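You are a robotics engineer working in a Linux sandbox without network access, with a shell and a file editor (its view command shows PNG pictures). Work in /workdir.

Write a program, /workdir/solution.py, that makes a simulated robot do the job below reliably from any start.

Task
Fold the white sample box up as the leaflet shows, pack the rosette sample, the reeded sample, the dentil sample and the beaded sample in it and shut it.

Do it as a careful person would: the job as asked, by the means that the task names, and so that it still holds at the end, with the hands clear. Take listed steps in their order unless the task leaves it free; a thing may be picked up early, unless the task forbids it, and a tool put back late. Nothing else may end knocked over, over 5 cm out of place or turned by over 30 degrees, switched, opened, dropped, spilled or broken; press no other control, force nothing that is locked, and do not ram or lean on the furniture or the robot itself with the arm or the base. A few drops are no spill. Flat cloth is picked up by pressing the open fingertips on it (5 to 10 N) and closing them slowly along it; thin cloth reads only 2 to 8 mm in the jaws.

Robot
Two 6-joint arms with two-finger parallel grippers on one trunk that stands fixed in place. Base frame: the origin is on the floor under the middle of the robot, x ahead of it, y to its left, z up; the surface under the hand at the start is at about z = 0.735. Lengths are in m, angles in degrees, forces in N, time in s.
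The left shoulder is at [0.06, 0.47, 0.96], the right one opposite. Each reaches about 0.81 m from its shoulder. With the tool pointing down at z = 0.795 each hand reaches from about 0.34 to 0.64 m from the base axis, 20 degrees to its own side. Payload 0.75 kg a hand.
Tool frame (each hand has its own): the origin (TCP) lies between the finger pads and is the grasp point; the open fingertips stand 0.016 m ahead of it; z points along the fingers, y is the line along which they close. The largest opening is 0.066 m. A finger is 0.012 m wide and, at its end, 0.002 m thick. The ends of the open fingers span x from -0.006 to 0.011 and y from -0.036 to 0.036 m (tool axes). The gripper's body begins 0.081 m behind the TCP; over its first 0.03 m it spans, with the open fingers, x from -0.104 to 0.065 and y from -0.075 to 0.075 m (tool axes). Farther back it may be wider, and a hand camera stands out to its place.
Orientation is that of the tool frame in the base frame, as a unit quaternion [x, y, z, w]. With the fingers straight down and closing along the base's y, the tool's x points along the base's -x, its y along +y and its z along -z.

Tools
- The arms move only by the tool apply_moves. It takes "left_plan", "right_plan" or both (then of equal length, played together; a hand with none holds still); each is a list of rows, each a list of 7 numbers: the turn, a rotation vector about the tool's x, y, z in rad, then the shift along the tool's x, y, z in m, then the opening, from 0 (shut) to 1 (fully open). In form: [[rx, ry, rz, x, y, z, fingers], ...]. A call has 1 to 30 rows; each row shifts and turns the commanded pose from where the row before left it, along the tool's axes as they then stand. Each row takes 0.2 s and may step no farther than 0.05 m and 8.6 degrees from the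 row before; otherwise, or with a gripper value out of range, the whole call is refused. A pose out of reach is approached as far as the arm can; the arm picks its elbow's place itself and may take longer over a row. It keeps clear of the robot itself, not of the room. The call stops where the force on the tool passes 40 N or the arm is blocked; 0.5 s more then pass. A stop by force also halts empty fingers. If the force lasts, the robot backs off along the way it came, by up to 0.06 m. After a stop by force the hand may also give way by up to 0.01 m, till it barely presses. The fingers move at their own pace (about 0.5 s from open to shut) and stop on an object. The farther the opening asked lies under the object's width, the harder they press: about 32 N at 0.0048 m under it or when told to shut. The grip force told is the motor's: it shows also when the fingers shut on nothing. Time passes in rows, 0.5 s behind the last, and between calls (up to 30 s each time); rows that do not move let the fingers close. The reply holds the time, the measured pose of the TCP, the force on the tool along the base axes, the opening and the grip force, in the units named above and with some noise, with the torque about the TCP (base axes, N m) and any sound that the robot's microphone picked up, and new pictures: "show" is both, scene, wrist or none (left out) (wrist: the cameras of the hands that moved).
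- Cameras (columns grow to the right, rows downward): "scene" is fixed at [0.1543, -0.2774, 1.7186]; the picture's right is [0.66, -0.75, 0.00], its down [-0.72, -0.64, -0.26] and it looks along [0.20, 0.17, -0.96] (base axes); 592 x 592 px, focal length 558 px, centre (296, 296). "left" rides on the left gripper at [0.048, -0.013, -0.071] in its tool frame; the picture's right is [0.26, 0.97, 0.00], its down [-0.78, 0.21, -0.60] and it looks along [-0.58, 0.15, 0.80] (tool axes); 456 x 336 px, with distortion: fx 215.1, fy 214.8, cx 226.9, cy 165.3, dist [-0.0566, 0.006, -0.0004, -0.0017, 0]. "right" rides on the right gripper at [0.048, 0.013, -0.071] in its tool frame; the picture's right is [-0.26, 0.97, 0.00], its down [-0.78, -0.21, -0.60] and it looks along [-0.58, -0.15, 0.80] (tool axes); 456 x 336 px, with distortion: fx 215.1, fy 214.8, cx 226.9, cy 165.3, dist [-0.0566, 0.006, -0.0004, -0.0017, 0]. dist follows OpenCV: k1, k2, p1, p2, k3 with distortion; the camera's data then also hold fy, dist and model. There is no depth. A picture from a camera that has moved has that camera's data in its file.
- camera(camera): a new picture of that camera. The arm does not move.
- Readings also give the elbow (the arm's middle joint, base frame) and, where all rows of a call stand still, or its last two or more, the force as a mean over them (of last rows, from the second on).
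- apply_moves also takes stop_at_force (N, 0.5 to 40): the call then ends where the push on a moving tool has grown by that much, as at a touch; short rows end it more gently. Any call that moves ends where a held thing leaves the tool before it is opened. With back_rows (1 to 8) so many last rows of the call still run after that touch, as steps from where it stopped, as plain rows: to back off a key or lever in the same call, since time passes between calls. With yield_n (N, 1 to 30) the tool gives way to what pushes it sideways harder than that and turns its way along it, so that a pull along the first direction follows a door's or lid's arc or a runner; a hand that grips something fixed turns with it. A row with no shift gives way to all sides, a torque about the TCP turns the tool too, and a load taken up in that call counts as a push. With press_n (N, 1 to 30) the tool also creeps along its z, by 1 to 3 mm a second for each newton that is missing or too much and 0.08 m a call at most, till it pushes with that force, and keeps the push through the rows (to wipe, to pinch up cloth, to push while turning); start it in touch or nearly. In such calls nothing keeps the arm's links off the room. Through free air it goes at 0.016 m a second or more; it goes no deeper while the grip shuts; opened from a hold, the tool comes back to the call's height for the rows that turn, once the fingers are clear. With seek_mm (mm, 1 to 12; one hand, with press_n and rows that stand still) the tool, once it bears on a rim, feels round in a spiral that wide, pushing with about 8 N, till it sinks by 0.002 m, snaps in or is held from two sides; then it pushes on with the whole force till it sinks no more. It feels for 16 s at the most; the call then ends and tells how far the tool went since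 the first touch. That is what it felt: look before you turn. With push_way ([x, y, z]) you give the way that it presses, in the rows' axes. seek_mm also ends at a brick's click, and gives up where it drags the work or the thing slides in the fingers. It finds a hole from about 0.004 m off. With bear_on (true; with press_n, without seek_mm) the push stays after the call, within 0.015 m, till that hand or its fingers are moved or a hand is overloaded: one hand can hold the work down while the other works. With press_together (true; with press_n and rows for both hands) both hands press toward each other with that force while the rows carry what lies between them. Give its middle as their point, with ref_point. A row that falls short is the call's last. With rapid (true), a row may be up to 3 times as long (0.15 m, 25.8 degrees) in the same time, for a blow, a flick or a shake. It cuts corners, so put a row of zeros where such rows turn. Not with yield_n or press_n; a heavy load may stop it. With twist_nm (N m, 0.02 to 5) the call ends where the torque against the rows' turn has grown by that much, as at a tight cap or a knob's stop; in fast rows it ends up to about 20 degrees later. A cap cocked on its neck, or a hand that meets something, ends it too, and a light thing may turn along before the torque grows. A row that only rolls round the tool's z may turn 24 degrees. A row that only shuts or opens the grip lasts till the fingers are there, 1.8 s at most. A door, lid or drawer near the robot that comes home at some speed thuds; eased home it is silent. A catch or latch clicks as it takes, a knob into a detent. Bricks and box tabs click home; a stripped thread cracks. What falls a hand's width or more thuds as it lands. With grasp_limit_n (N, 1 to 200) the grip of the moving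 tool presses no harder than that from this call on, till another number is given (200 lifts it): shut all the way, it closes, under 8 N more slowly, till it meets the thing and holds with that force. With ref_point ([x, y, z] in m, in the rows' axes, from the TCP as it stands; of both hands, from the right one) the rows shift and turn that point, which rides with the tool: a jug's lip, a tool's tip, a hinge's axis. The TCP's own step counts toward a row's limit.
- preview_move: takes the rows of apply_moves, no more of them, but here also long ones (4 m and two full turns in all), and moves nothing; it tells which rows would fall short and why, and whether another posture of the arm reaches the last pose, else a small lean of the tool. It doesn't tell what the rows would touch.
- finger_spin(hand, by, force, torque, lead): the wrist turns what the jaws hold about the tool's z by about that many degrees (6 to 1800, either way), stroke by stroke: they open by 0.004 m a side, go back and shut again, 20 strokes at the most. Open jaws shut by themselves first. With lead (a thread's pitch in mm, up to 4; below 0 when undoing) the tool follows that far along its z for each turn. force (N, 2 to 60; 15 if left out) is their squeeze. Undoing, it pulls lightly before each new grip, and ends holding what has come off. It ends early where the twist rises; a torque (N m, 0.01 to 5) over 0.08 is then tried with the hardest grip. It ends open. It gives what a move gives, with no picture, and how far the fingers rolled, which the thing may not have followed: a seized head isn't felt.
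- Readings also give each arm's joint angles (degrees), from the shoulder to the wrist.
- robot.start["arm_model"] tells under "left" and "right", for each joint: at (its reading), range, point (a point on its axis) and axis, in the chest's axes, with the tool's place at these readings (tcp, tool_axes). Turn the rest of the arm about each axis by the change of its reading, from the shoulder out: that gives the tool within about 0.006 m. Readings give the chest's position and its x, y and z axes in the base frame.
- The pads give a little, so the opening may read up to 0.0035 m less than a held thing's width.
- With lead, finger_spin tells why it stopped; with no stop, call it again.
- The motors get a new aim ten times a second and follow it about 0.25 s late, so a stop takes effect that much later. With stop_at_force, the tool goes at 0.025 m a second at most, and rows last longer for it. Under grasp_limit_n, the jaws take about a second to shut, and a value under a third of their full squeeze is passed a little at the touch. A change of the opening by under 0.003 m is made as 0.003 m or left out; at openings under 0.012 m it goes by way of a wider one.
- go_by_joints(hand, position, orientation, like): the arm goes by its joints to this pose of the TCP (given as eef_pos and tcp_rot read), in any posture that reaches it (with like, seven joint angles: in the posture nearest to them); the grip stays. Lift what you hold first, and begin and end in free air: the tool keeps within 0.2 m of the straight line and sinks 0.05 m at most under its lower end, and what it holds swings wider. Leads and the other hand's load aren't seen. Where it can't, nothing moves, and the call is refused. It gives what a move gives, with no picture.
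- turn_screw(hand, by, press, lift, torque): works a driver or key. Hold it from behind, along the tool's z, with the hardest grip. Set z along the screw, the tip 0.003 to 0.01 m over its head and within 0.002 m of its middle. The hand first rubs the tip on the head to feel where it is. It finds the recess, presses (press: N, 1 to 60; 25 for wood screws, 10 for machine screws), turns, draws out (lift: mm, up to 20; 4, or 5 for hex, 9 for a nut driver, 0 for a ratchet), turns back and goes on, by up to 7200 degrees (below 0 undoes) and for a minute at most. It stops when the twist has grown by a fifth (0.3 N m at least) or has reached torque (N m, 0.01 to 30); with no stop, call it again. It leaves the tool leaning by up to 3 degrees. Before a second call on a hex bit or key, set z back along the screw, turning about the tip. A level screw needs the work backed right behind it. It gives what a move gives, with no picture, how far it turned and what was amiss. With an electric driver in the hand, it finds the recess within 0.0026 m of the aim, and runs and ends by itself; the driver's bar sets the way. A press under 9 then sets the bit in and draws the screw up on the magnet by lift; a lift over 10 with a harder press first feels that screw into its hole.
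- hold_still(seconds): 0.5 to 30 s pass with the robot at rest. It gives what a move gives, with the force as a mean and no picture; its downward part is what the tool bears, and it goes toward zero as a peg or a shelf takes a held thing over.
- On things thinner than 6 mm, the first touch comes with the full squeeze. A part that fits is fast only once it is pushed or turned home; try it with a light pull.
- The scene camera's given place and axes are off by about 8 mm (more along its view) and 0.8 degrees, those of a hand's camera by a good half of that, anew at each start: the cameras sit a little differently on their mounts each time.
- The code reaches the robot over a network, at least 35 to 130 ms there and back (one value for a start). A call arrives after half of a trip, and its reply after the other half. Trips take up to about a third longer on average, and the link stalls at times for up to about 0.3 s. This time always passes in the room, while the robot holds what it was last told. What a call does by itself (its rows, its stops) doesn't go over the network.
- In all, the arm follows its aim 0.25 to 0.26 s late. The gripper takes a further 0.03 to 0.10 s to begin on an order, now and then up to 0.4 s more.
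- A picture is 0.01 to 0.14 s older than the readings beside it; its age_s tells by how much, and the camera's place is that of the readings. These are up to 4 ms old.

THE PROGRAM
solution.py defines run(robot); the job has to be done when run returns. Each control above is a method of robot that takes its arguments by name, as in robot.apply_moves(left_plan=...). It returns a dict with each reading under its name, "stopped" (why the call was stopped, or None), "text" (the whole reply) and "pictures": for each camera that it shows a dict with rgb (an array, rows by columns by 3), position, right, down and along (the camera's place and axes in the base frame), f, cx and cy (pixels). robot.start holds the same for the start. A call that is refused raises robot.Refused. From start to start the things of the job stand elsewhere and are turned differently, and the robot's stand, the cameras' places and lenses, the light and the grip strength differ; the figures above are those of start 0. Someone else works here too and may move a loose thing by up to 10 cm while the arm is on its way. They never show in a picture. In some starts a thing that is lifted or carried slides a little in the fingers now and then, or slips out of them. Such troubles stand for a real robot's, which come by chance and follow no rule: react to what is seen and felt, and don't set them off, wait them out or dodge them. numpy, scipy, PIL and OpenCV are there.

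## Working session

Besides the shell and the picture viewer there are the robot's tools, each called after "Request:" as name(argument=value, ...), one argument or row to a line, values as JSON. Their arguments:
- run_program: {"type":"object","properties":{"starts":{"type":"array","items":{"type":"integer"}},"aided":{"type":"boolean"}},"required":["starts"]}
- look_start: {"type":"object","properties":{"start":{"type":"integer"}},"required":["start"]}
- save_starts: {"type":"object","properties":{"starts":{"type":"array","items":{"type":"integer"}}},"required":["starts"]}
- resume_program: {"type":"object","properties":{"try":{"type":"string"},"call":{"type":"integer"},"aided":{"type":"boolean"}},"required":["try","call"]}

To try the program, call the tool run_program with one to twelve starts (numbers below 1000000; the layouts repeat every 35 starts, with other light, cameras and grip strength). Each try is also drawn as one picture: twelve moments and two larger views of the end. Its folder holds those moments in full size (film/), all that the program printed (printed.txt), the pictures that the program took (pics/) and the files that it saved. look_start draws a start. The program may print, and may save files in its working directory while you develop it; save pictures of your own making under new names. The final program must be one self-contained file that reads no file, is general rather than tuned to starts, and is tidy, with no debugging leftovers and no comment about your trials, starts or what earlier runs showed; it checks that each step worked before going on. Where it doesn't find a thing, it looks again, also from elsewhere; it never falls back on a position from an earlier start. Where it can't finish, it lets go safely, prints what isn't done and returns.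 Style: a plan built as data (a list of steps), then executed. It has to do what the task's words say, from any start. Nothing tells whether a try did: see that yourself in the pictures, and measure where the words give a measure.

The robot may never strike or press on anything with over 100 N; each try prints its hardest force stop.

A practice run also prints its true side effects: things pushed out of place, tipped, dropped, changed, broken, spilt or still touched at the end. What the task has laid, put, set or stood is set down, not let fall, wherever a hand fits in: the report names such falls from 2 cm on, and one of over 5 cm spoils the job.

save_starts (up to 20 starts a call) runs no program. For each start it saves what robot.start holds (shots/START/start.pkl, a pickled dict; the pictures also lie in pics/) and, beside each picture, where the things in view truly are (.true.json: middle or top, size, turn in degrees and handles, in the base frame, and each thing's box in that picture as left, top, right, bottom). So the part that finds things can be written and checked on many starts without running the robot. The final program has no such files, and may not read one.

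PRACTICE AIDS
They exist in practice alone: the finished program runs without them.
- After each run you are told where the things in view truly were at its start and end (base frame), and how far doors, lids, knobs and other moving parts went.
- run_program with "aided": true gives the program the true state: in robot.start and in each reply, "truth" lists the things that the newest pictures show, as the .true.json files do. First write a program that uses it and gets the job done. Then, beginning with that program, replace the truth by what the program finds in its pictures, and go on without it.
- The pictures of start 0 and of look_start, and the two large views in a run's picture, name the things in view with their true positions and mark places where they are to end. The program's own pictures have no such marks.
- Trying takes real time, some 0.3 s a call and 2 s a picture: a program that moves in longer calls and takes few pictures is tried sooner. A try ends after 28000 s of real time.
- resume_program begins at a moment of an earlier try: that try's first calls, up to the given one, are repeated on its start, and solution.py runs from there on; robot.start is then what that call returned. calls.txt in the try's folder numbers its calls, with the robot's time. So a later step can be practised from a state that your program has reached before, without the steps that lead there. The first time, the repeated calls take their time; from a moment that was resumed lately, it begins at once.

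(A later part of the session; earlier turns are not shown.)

Request:
run_program(
  starts=[1,5,9,14,20,27],
  aided=true,
)

```text
start 1: the program ran to its end; ended at 1751 s after 838 calls; force stops 2, the hardest at 56 N; side effects: none; picture: runs/045_start1/film.png
truly, at the start (base frame, m): white sample box middle [0.336, 0.112, 0.736], turned -79.0 degrees; rosette sample middle [0.376, -0.198, 0.748], turned -57.0 degrees; white sample box inside top [0.337, 0.112, 0.738], turned -79.0 degrees; reeded sample middle [0.425, -0.273, 0.748], turned -53.0 degrees; dentil sample middle [0.446, -0.152, 0.748], turned -62.0 degrees; beaded sample middle [0.496, -0.228, 0.748], turned -54.0 degrees; white sample box right side middle [0.358, -0.001, 0.736], turned to 0.0 degrees (shut 90.0, open 0.0); white sample box back wall middle [0.429, 0.13, 0.736], turned to -0.0 degrees (shut 90.0, open 0.0); white sample box front wall middle [0.242, 0.094, 0.736], turned to -0.0 degrees (shut 90.0, open 0.0); white sample box right back ear middle [0.451, 0.017, 0.736], turned to 0.0 degrees (shut 90.0, open 0.0); white sample box right front ear middle [0.262, -0.02, 0.736], turned to -0.0 degrees (shut 90.0, open 0.0); white sample box wall top middle [0.216, 0.089, 0.736], turned to -0.0 degrees (shut 90.0, open 0.0); white sample box left side middle [0.313, 0.225, 0.736], turned to 0.0 degrees (shut 90.0, open 0.0); white sample box inner wall middle [0.19, 0.083, 0.736], turned to -0.0 degrees (shut 90.0, open 0.0); sample tray middle [0.436, -0.213, 0.741], turned -57.0 degrees; white sample box left back ear middle [0.406, 0.243, 0.736], turned to 0.0 degrees (shut 90.0, open 0.0)
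truly, at the end (base frame, m): white sample box inside top [0.346, 0.018, 0.738], turned 0.0 degrees; sample tray middle [0.437, -0.222, 0.741], turned -58.0 degrees; white sample box back wall middle [0.346, 0.089, 0.76], turned to 87.5 degrees (shut 90.0, open 0.0); white sample box wall top middle [0.346, -0.053, 0.784], turned to 84.2 degrees (shut 90.0, open 0.0); white sample box front wall middle [0.346, -0.056, 0.76], turned to 89.4 degrees (shut 90.0, open 0.0); white sample box inner wall middle [0.346, -0.049, 0.761], turned to 95.1 degrees (shut 90.0, open 0.0); white sample box lid middle [0.346, 0.023, 0.78], turned to 95.3 degrees (shut 90.0, open 0.0); white sample box left lid wing middle [0.258, 0.021, 0.762], turned to 88.1 degrees (shut 90.0, open 0.0); white sample box left side middle [0.254, 0.016, 0.76], turned to 89.7 degrees (shut 90.0, open 0.0); white sample box right side middle [0.438, 0.016, 0.76], turned to 89.7 degrees (shut 90.0, open 0.0)
truly, parts that move: white sample box right side turns from 90 (shut) to 0 (open) degrees: 0 at the start, 0 to 145.9 on the way, 89.7 at the end; white sample box back wall turns from 90 (shut) to 0 (open) degrees: -0 at the start, -1.6 to 90.5 on the way, 87.5 at the end; white sample box front wall turns from 90 (shut) to 0 (open) degrees: -0 at the start, -0.7 to 90.7 on the way, 89.4 at the end; white sample box right back ear turns from 90 (shut) to 0 (open) degrees: 0 at the start, -26.7 to 146 on the way, 89.4 at the end; white sample box right front ear turns from 90 (shut) to 0 (open) degrees: -0 at the start, -26.8 to 145.5 on the way, 89.6 at the end; white sample box wall top turns from 90 (shut) to 0 (open) degrees: -0 at the start, -0.5 to 84.6 on the way, 84.2 at the end; white sample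 box left side turns from 90 (shut) to 0 (open) degrees: 0 at the start, 0 to 145.4 on the way, 89.7 at the end; white sample box inner wall turns from 90 (shut) to 0 (open) degrees: -0 at the start, -0 to 131.3 on the way, 95.1 at the end
shut the box: stopped in row 1 (right hand): the force on the tool passed its limit at 56 N (the readings are from after the stop); the commanded pose is now the measured one
shut the box: stopped in row 1 (right hand): the force on the tool passed its limit at 40 N (the readings are from after the stop); the commanded pose is now the measured one
done

start 5: the program ran to its end; ended at 1799 s after 840 calls; force stops 0; side effects: none; picture: runs/045_start5/film.png
truly, at the start (base frame, m): white sample box middle [0.247, 0.18, 0.736], turned -103.0 degrees; rosette sample middle [0.379, -0.161, 0.748], turned 140.0 degrees; white sample box inside top [0.248, 0.179, 0.738], turned -103.0 degrees; reeded sample middle [0.31, -0.104, 0.748], turned 144.0 degrees; dentil sample middle [0.325, -0.226, 0.748], turned 135.0 degrees; beaded sample middle [0.256, -0.168, 0.748], turned 143.0 degrees; white sample box back wall middle [0.339, 0.158, 0.736], turned to -0.0 degrees (shut 90.0, open 0.0); sample tray middle [0.318, -0.165, 0.741], turned 140.0 degrees; white sample box right back ear middle [0.313, 0.046, 0.736], turned to 0.0 degrees (shut 90.0, open 0.0); white sample box lid middle [0.427, 0.138, 0.736], turned to -0.0 degrees (shut 90.0, open 0.0); white sample box right lid wing middle [0.406, 0.035, 0.736], turned to 0.0 degrees (shut 90.0, open 0.0); white sample box right side middle [0.221, 0.067, 0.736], turned to 0.0 degrees (shut 90.0, open 0.0); white sample box left back ear middle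 [0.365, 0.27, 0.736], turned to 0.0 degrees (shut 90.0, open 0.0); white sample box left lid wing middle [0.453, 0.239, 0.736], turned to 0.0 degrees (shut 90.0, open 0.0); white sample box left side middle [0.272, 0.292, 0.736], turned to 0.0 degrees (shut 90.0, open 0.0); white sample box lid flap middle [0.51, 0.119, 0.736], turned to 0.0 degrees (shut 90.0, open 0.0)
truly, at the end (base frame, m): white sample box middle [0.359, 0.068, 0.736], turned -3.0 degrees; rosette sample middle [0.38, 0.039, 0.747], turned 168.0 degrees; white sample box inside top [0.359, 0.069, 0.738], turned -3.0 degrees; reeded sample middle [0.358, 0.1, 0.747], turned -93.0 degrees; dentil sample middle [0.409, 0.096, 0.747], turned -93.0 degrees; beaded sample middle [0.313, 0.044, 0.747], turned -93.0 degrees; white sample box back wall middle [0.363, 0.14, 0.76], turned to 87.4 degrees (shut 90.0, open 0.0); white sample box left back ear middle [0.297, 0.139, 0.76], turned to 89.5 degrees (shut 90.0, open 0.0); sample tray middle [0.324, -0.166, 0.741], turned 139.0 degrees; white sample box right back ear middle [0.428, 0.133, 0.76], turned to 89.5 degrees (shut 90.0, open 0.0); white sample box lid middle [0.36, 0.075, 0.782], turned to 93.7 degrees (shut 90.0, open 0.0); white sample box left lid wing middle [0.272, 0.076, 0.764], turned to 88.8 degrees (shut 90.0, open 0.0); white sample box left side middle [0.268, 0.072, 0.76], turned to 89.4 degrees (shut 90.0, open 0.0); white sample box right lid wing middle [0.447, 0.068, 0.764], turned to 88.8 degrees (shut 90.0, open 0.0); white sample box right side middle [0.451, 0.063, 0.76], turned to 89.4 degrees (shut 90.0, open 0.0); white sample box wall top middle [0.356, -0.001, 0.784], turned to 78.7 degrees (shut 90.0, open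 0.0)
truly, parts that move: white sample box back wall turns from 90 (shut) to 0 (open) degrees: -0 at the start, -1 to 90.5 on the way, 87.4 at the end; white sample box right back ear turns from 90 (shut) to 0 (open) degrees: 0 at the start, -31.5 to 146.3 on the way, 89.5 at the end; white sample box lid turns from 90 (shut) to 0 (open) degrees: -0 at the start, -1.8 to 93.7 on the way, 93.7 at the end; white sample box right lid wing turns from 90 (shut) to 0 (open) degrees: 0 at the start, 0 to 149.5 on the way, 88.8 at the end; white sample box right side turns from 90 (shut) to 0 (open) degrees: 0 at the start, 0 to 147.5 on the way, 89.4 at the end; white sample box left back ear turns from 90 (shut) to 0 (open) degrees: 0 at the start, -27.9 to 146.6 on the way, 89.5 at the end; white sample box left lid wing turns from 90 (shut) to 0 (open) degrees: 0 at the start, 0 to 149.2 on the way, 88.8 at the end; white sample box left side turns from 90 (shut) to 0 (open) degrees: 0 at the start, 0 to 146.7 on the way, 89.4 at the end
done

start 9: the program ran to its end; ended at 1191 s after 523 calls; force stops 0; side effects: sample tray was pushed out of place; picture: runs/045_start9/film.png
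truly, at the start (base frame, m): white sample box middle [0.328, 0.186, 0.736], turned -109.0 degrees; rosette sample middle [0.285, -0.105, 0.748], turned -49.0 degrees; white sample box inside top [0.33, 0.186, 0.738], turned -109.0 degrees; reeded sample middle [0.344, -0.173, 0.748], turned -45.0 degrees; dentil sample middle [0.349, -0.05, 0.748], turned -54.0 degrees; beaded sample middle [0.408, -0.118, 0.748], turned -46.0 degrees; white sample box back wall middle [0.418, 0.155, 0.736], turned to -0.0 degrees (shut 90.0, open 0.0); sample tray middle [0.347, -0.112, 0.741], turned -49.0 degrees; white sample box left side middle [0.366, 0.295, 0.736], turned to 0.0 degrees (shut 90.0, open 0.0); white sample box left back ear middle [0.455, 0.264, 0.736], turned to 0.0 degrees (shut 90.0, open 0.0); white sample box front wall middle [0.238, 0.218, 0.736], turned to -0.0 degrees (shut 90.0, open 0.0); white sample box right side middle [0.29, 0.078, 0.736], turned to 0.0 degrees (shut 90.0, open 0.0); white sample box right back ear middle [0.38, 0.047, 0.736], turned to 0.0 degrees (shut 90.0, open 0.0); white sample box lid middle [0.503, 0.125, 0.736], turned to 0.0 degrees (shut 90.0, open 0.0); white sample box wall top middle [0.213, 0.226, 0.736], turned to -0.0 degrees (shut 90.0, open 0.0); white sample box left front ear middle [0.274, 0.327, 0.736], turned to -0.0 degrees (shut 90.0, open 0.0)
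truly, at the end (base frame, m): white sample box middle [0.453, 0.237, 0.737], turned -30.0 degrees; rosette sample middle [0.337, -0.488, 0.748], turned -49.0 degrees; white sample box inside top [0.454, 0.238, 0.738], turned -30.0 degrees; reeded sample middle [0.396, -0.556, 0.748], turned -45.0 degrees; dentil sample middle [0.4, -0.433, 0.748], turned -54.0 degrees; beaded sample middle [0.459, -0.501, 0.748], turned -46.0 degrees; white sample box left side middle [0.372, 0.283, 0.76], turned to 85.1 degrees (shut 90.0, open 0.0); white sample box left front ear middle [0.363, 0.208, 0.762], turned to 86.8 degrees (shut 90.0, open 0.0); white sample box left back ear middle [0.429, 0.331, 0.762], turned to 86.3 degrees (shut 90.0, open 0.0); white sample box inner wall middle [0.414, 0.167, 0.79], turned to 72.5 degrees (shut 90.0, open 0.0); white sample box wall top middle [0.403, 0.149, 0.777], turned to 31.3 degrees (shut 90.0, open 0.0); white sample box front wall middle [0.411, 0.162, 0.755], turned to 51.3 degrees (shut 90.0, open 0.0); white sample box back wall middle [0.5, 0.32, 0.737], turned to -0.1 degrees (shut 90.0, open 0.0); white sample box right front ear middle [0.474, 0.145, 0.761], turned to 86.2 degrees (shut 90.0, open 0.0); white sample box right back ear middle [0.545, 0.265, 0.761], turned to 86.3 degrees (shut 90.0, open 0.0); white sample box left lid wing middle [0.455, 0.452, 0.737], turned to 0.5 degrees (shut 90.0, open 0.0)
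truly, parts that move: white sample box back wall turns from 90 (shut) to 0 (open) degrees: -0 at the start, -2 to 3.5 on the way, -0.1 at the end; white sample box left side turns from 90 (shut) to 0 (open) degrees: 0 at the start, 0 to 145.3 on the way, 85.1 at the end; white sample box left back ear turns from 90 (shut) to 0 (open) degrees: 0 at the start, -25.5 to 145.9 on the way, 86.3 at the end; white sample box front wall turns from 90 (shut) to 0 (open) degrees: -0 at the start, -0.6 to 90.6 on the way, 51.3 at the end; white sample box right side turns from 90 (shut) to 0 (open) degrees: 0 at the start, 0 to 148 on the way, 88.3 at the end; white sample box right back ear turns from 90 (shut) to 0 (open) degrees: 0 at the start, -34 to 145.8 on the way, 86.3 at the end; white sample box lid turns from 90 (shut) to 0 (open) degrees: 0 at the start, -0.2 to 1.5 on the way, 0.1 at the end; white sample box wall top turns from 90 (shut) to 0 (open) degrees: -0 at the start, -0.4 to 57.5 on the way, 31.3 at the end
lock the front wall's tabs: the box is not where it was
stand the front wall up: the box is not where it was
stand the front wall up: the box is not where it was
stand the front wall up: the box is not where it was
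FAILED 13 stand the front wall up

start 14: the program ran to its end; ended at 1811 s after 865 calls; force stops 0; side effects: none; picture: runs/045_start14/film.png
truly, at the start (base frame, m): white sample box middle [0.454, 0.181, 0.736], turned 14.0 degrees; rosette sample middle [0.535, -0.224, 0.748], turned 63.0 degrees; white sample box inside top [0.454, 0.183, 0.738], turned 14.0 degrees; reeded sample middle [0.575, -0.143, 0.748], turned 67.0 degrees; dentil sample middle [0.46, -0.186, 0.748], turned 58.0 degrees; beaded sample middle [0.5, -0.106, 0.748], turned 66.0 degrees; white sample box left front ear middle [0.366, 0.059, 0.736], turned to -0.0 degrees (shut 90.0, open 0.0); white sample box left side middle [0.342, 0.153, 0.736], turned to 0.0 degrees (shut 90.0, open 0.0); sample tray middle [0.517, -0.165, 0.741], turned 63.0 degrees; white sample box left back ear middle [0.32, 0.245, 0.736], turned to 0.0 degrees (shut 90.0, open 0.0); white sample box front wall middle [0.477, 0.089, 0.736], turned to -0.0 degrees (shut 90.0, open 0.0); white sample box wall top middle [0.483, 0.063, 0.736], turned to -0.0 degrees (shut 90.0, open 0.0); white sample box inner wall middle [0.49, 0.037, 0.736], turned to 0.0 degrees (shut 90.0, open 0.0); white sample box back wall middle [0.431, 0.274, 0.736], turned to -0.0 degrees (shut 90.0, open 0.0); white sample box left lid wing middle [0.307, 0.339, 0.736], turned to 0.0 degrees (shut 90.0, open 0.0); white sample box lid middle [0.409, 0.361, 0.736], turned to 0.0 degrees (shut 90.0, open 0.0)
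truly, at the end (base frame, m): white sample box middle [0.357, 0.066, 0.736], turned 0.0 degrees; rosette sample middle [0.377, 0.037, 0.747], turned 93.0 degrees; white sample box inside top [0.357, 0.068, 0.738], turned 0.0 degrees; reeded sample middle [0.354, 0.096, 0.747], turned 90.0 degrees; dentil sample middle [0.404, 0.095, 0.747], turned 89.0 degrees; beaded sample middle [0.313, 0.044, 0.747], turned 90.0 degrees; white sample box back wall middle [0.357, 0.139, 0.76], turned to 87.4 degrees (shut 90.0, open 0.0); white sample box left back ear middle [0.292, 0.135, 0.76], turned to 89.4 degrees (shut 90.0, open 0.0); white sample box right back ear middle [0.423, 0.134, 0.76], turned to 89.4 degrees (shut 90.0, open 0.0); white sample box lid middle [0.357, 0.073, 0.782], turned to 94.2 degrees (shut 90.0, open 0.0); white sample box left lid wing middle [0.269, 0.071, 0.764], turned to 88.2 degrees (shut 90.0, open 0.0); sample tray middle [0.524, -0.175, 0.741], turned 63.0 degrees; white sample box left side middle [0.265, 0.067, 0.76], turned to 89.4 degrees (shut 90.0, open 0.0); white sample box right lid wing middle [0.444, 0.07, 0.764], turned to 89.0 degrees (shut 90.0, open 0.0); white sample box right side middle [0.449, 0.066, 0.76], turned to 89.4 degrees (shut 90.0, open 0.0); white sample box wall top middle [0.357, -0.002, 0.784], turned to 89.2 degrees (shut 90.0, open 0.0)
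truly, parts that move: white sample box left front ear turns from 90 (shut) to 0 (open) degrees: -0 at the start, -22.8 to 146.7 on the way, 89.6 at the end; white sample box left side turns from 90 (shut) to 0 (open) degrees: 0 at the start, 0 to 144.5 on the way, 89.4 at the end; white sample box left back ear turns from 90 (shut) to 0 (open) degrees: 0 at the start, -22.8 to 147.3 on the way, 89.4 at the end; white sample box front wall turns from 90 (shut) to 0 (open) degrees: -0 at the start, -0.3 to 90.3 on the way, 89.4 at the end; white sample box wall top turns from 90 (shut) to 0 (open) degrees: -0 at the start, -0.5 to 97.3 on the way, 89.2 at the end; white sample box inner wall turns from 90 (shut) to 0 (open) degrees: 0 at the start, 0 to 109.5 on the way, 89.9 at the end; white sample box back wall turns from 90 (shut) to 0 (open) degrees: -0 at the start, -1.1 to 90.6 on the way, 87.4 at the end; white sample box left lid wing turns from 90 (shut) to 0 (open) degrees: 0 at the start, 0 to 148.2 on the way, 88.2 at the end
done

start 20: the program ran to its end; ended at 1827 s after 885 calls; force stops 0; side effects: none; picture: runs/045_start20/film.png
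truly, at the start (base frame, m): white sample box middle [0.365, 0.241, 0.736], turned 144.0 degrees; rosette sample middle [0.395, -0.203, 0.748], turned 13.0 degrees; white sample box inside top [0.364, 0.24, 0.738], turned 144.0 degrees; reeded sample middle [0.483, -0.182, 0.748], turned 17.0 degrees; dentil sample middle [0.376, -0.121, 0.748], turned 8.0 degrees; beaded sample middle [0.464, -0.101, 0.748], turned 16.0 degrees; white sample box back wall middle [0.309, 0.164, 0.736], turned to -0.0 degrees (shut 90.0, open 0.0); sample tray middle [0.429, -0.152, 0.741], turned 13.0 degrees; white sample box left side middle [0.459, 0.174, 0.736], turned to 0.0 degrees (shut 90.0, open 0.0); white sample box left back ear middle [0.403, 0.097, 0.736], turned to 0.0 degrees (shut 90.0, open 0.0); white sample box left lid wing middle [0.34, 0.027, 0.736], turned to 0.0 degrees (shut 90.0, open 0.0); white sample box front wall middle [0.421, 0.319, 0.736], turned to -0.0 degrees (shut 90.0, open 0.0); white sample box lid middle [0.257, 0.091, 0.736], turned to -0.0 degrees (shut 90.0, open 0.0); white sample box left front ear middle [0.515, 0.253, 0.736], turned to -0.0 degrees (shut 90.0, open 0.0); white sample box right side middle [0.272, 0.309, 0.736], turned to 0.0 degrees (shut 90.0, open 0.0); white sample box right back ear middle [0.217, 0.232, 0.736], turned to 0.0 degrees (shut 90.0, open 0.0)
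truly, at the end (base frame, m): white sample box middle [0.36, 0.08, 0.736], turned -3.0 degrees; rosette sample middle [0.382, 0.051, 0.747], turned 41.0 degrees; white sample box inside top [0.36, 0.082, 0.738], turned -3.0 degrees; reeded sample middle [0.358, 0.111, 0.747], turned 86.0 degrees; dentil sample middle [0.411, 0.109, 0.747], turned 86.0 degrees; beaded sample middle [0.315, 0.06, 0.747], turned 86.0 degrees; white sample box back wall middle [0.364, 0.153, 0.76], turned to 87.3 degrees (shut 90.0, open 0.0); white sample box left back ear middle [0.299, 0.152, 0.76], turned to 89.5 degrees (shut 90.0, open 0.0); white sample box right back ear middle [0.429, 0.145, 0.76], turned to 89.5 degrees (shut 90.0, open 0.0); sample tray middle [0.426, -0.166, 0.741], turned 13.0 degrees; white sample box lid middle [0.361, 0.087, 0.783], turned to 93.1 degrees (shut 90.0, open 0.0); white sample box left lid wing middle [0.273, 0.089, 0.765], turned to 89.1 degrees (shut 90.0, open 0.0); white sample box left side middle [0.268, 0.085, 0.76], turned to 89.3 degrees (shut 90.0, open 0.0); white sample box right lid wing middle [0.448, 0.079, 0.765], turned to 88.7 degrees (shut 90.0, open 0.0); white sample box right side middle [0.452, 0.075, 0.76], turned to 89.3 degrees (shut 90.0, open 0.0); white sample box wall top middle [0.356, 0.012, 0.784], turned to 79.8 degrees (shut 90.0, open 0.0)
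truly, parts that move: white sample box back wall turns from 90 (shut) to 0 (open) degrees: -0 at the start, -0.9 to 90.5 on the way, 87.3 at the end; white sample box left side turns from 90 (shut) to 0 (open) degrees: 0 at the start, 0 to 147.9 on the way, 89.3 at the end; white sample box left back ear turns from 90 (shut) to 0 (open) degrees: 0 at the start, -33.5 to 146.5 on the way, 89.5 at the end; white sample box left lid wing turns from 90 (shut) to 0 (open) degrees: 0 at the start, 0 to 150.9 on the way, 89.1 at the end; white sample box front wall turns from 90 (shut) to 0 (open) degrees: -0 at the start, -1.6 to 90.7 on the way, 89.5 at the end; white sample box lid turns from 90 (shut) to 0 (open) degrees: -0 at the start, -2.7 to 93.1 on the way, 93.1 at the end; white sample box left front ear turns from 90 (shut) to 0 (open) degrees: -0 at the start, -33.5 to 146.8 on the way, 89.6 at the end; white sample box right side turns from 90 (shut) to 0 (open) degrees: 0 at the start, 0 to 144.6 on the way, 89.3 at the end
lock the front wall's tabs: the front wall stands at 55 degrees
done

start 27: the program ran to its end; ended at 1668 s after 835 calls; force stops 1, the hardest at 40 N; side effects: sample tray was pushed out of place; picture: runs/045_start27/film.png
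truly, at the start (base frame, m): white sample box middle [0.302, 0.226, 0.736], turned -88.0 degrees; rosette sample middle [0.404, -0.022, 0.748], turned -135.0 degrees; white sample box inside top [0.304, 0.226, 0.738], turned -88.0 degrees; reeded sample middle [0.34, -0.086, 0.748], turned -131.0 degrees; dentil sample middle [0.463, -0.082, 0.748], turned -140.0 degrees; beaded sample middle [0.4, -0.145, 0.748], turned -132.0 degrees; white sample box back wall middle [0.397, 0.23, 0.736], turned to -0.0 degrees (shut 90.0, open 0.0); white sample box right back ear middle [0.402, 0.115, 0.736], turned to 0.0 degrees (shut 90.0, open 0.0); white sample box right side middle [0.307, 0.111, 0.736], turned to 0.0 degrees (shut 90.0, open 0.0); white sample box lid middle [0.487, 0.234, 0.736], turned to 0.0 degrees (shut 90.0, open 0.0); white sample box left back ear middle [0.392, 0.345, 0.736], turned to 0.0 degrees (shut 90.0, open 0.0); white sample box left side middle [0.297, 0.341, 0.736], turned to 0.0 degrees (shut 90.0, open 0.0); white sample box front wall middle [0.207, 0.222, 0.736], turned to -0.0 degrees (shut 90.0, open 0.0); white sample box right lid wing middle [0.495, 0.129, 0.736], turned to 0.0 degrees (shut 90.0, open 0.0); white sample box left lid wing middle [0.486, 0.338, 0.736], turned to 0.0 degrees (shut 90.0, open 0.0); white sample box right front ear middle [0.21, 0.107, 0.736], turned to -0.0 degrees (shut 90.0, open 0.0)
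truly, at the end (base frame, m): white sample box middle [0.368, 0.149, 0.736], turned -3.0 degrees; white sample box back wall middle [0.372, 0.222, 0.76], turned to 86.7 degrees (shut 90.0, open 0.0); white sample box lid middle [0.368, 0.157, 0.791], turned to 86.8 degrees (shut 90.0, open 0.0); white sample box left lid wing middle [0.281, 0.157, 0.774], turned to 89.5 degrees (shut 90.0, open 0.0); white sample box left side middle [0.276, 0.154, 0.76], turned to 88.8 degrees (shut 90.0, open 0.0); white sample box lid flap middle [0.365, 0.089, 0.779], turned to 90.8 degrees (shut 90.0, open 0.0); white sample box right side middle [0.46, 0.144, 0.76], turned to 88.8 degrees (shut 90.0, open 0.0); white sample box wall top middle [0.364, 0.081, 0.784], turned to 81.2 degrees (shut 90.0, open 0.0); white sample box front wall middle [0.364, 0.077, 0.76], turned to 89.4 degrees (shut 90.0, open 0.0); sample tray middle [0.4, -0.496, 0.741], turned -135.0 degrees
truly, parts that move: white sample box back wall turns from 90 (shut) to 0 (open) degrees: -0 at the start, -1.5 to 90.5 on the way, 86.7 at the end; white sample box right back ear turns from 90 (shut) to 0 (open) degrees: 0 at the start, -27.9 to 147.1 on the way, 89.3 at the end; white sample box right side turns from 90 (shut) to 0 (open) degrees: 0 at the start, 0 to 146.7 on the way, 88.8 at the end; white sample box lid turns from 90 (shut) to 0 (open) degrees: 0 at the start, -2.4 to 87 on the way, 86.8 at the end; white sample box left back ear turns from 90 (shut) to 0 (open) degrees: 0 at the start, -27.9 to 146.9 on the way, 89.3 at the end; white sample box left side turns from 90 (shut) to 0 (open) degrees: 0 at the start, 0 to 146.2 on the way, 88.8 at the end; white sample box front wall turns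 from 90 (shut) to 0 (open) degrees: -0 at the start, -0.8 to 90.6 on the way, 89.4 at the end; white sample box right lid wing turns from 90 (shut) to 0 (open) degrees: 0 at the start, 0 to 148.9 on the way, 88.7 at the end
pack the beaded sample: stopped in row 5 (right hand): the held thing left the tool; the commanded pose is now the measured one
shut the box: stopped in row 1 (right hand): the force on the tool passed its limit at 40 N (the readings are from after the stop); the commanded pose is now the measured one
put the tray back: the tray is not to be seen
put the tray back: the tray is not to be seen
put the tray back: the tray is not to be seen
FAILED 27 put the tray back
```

```bash
cd /workdir && ls && cat last.sh && wc -l src/*.py && ls runs | tail -12
```

```text
__pycache__
build.sh
cal1.pkl
cal1.py
cal2.py
cal3.py
dev.py
devrun.py
dv.py
ed.py
fing.py
kin.py
last.sh
m2.py
main.py
mock.py
mock2.py
mont.py
mot.py
ops.py
pics
reach.py
rect.py
rect2.py
runs
search.py
shots
solution.py
src
start0
t1.py
t10.py
t11.py
t12.py
t2.py
t3.py
t4.py
t5.py
t6.py
t7.py
t8.py
t9.py
tile.py
v
vis.py
D=${RUN:-$(ls -d /workdir/runs/* | tail -1)}; grep -E "${1:-.}" $D/log.txt | cut -c1-${2:-170}; grep -A14 Traceback $D/printed.txt; echo $D
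  461 src/a_base.py
  135 src/b_box.py
  248 src/c_vision.py
   51 src/d_calib.py
  258 src/e_job.py
  509 src/f_fold.py
 1662 total
039_start6
040_start6
041_start6
042_start6
043_start6
044_start6
045_start1
045_start14
045_start20
045_start27
045_start5
045_start9
```

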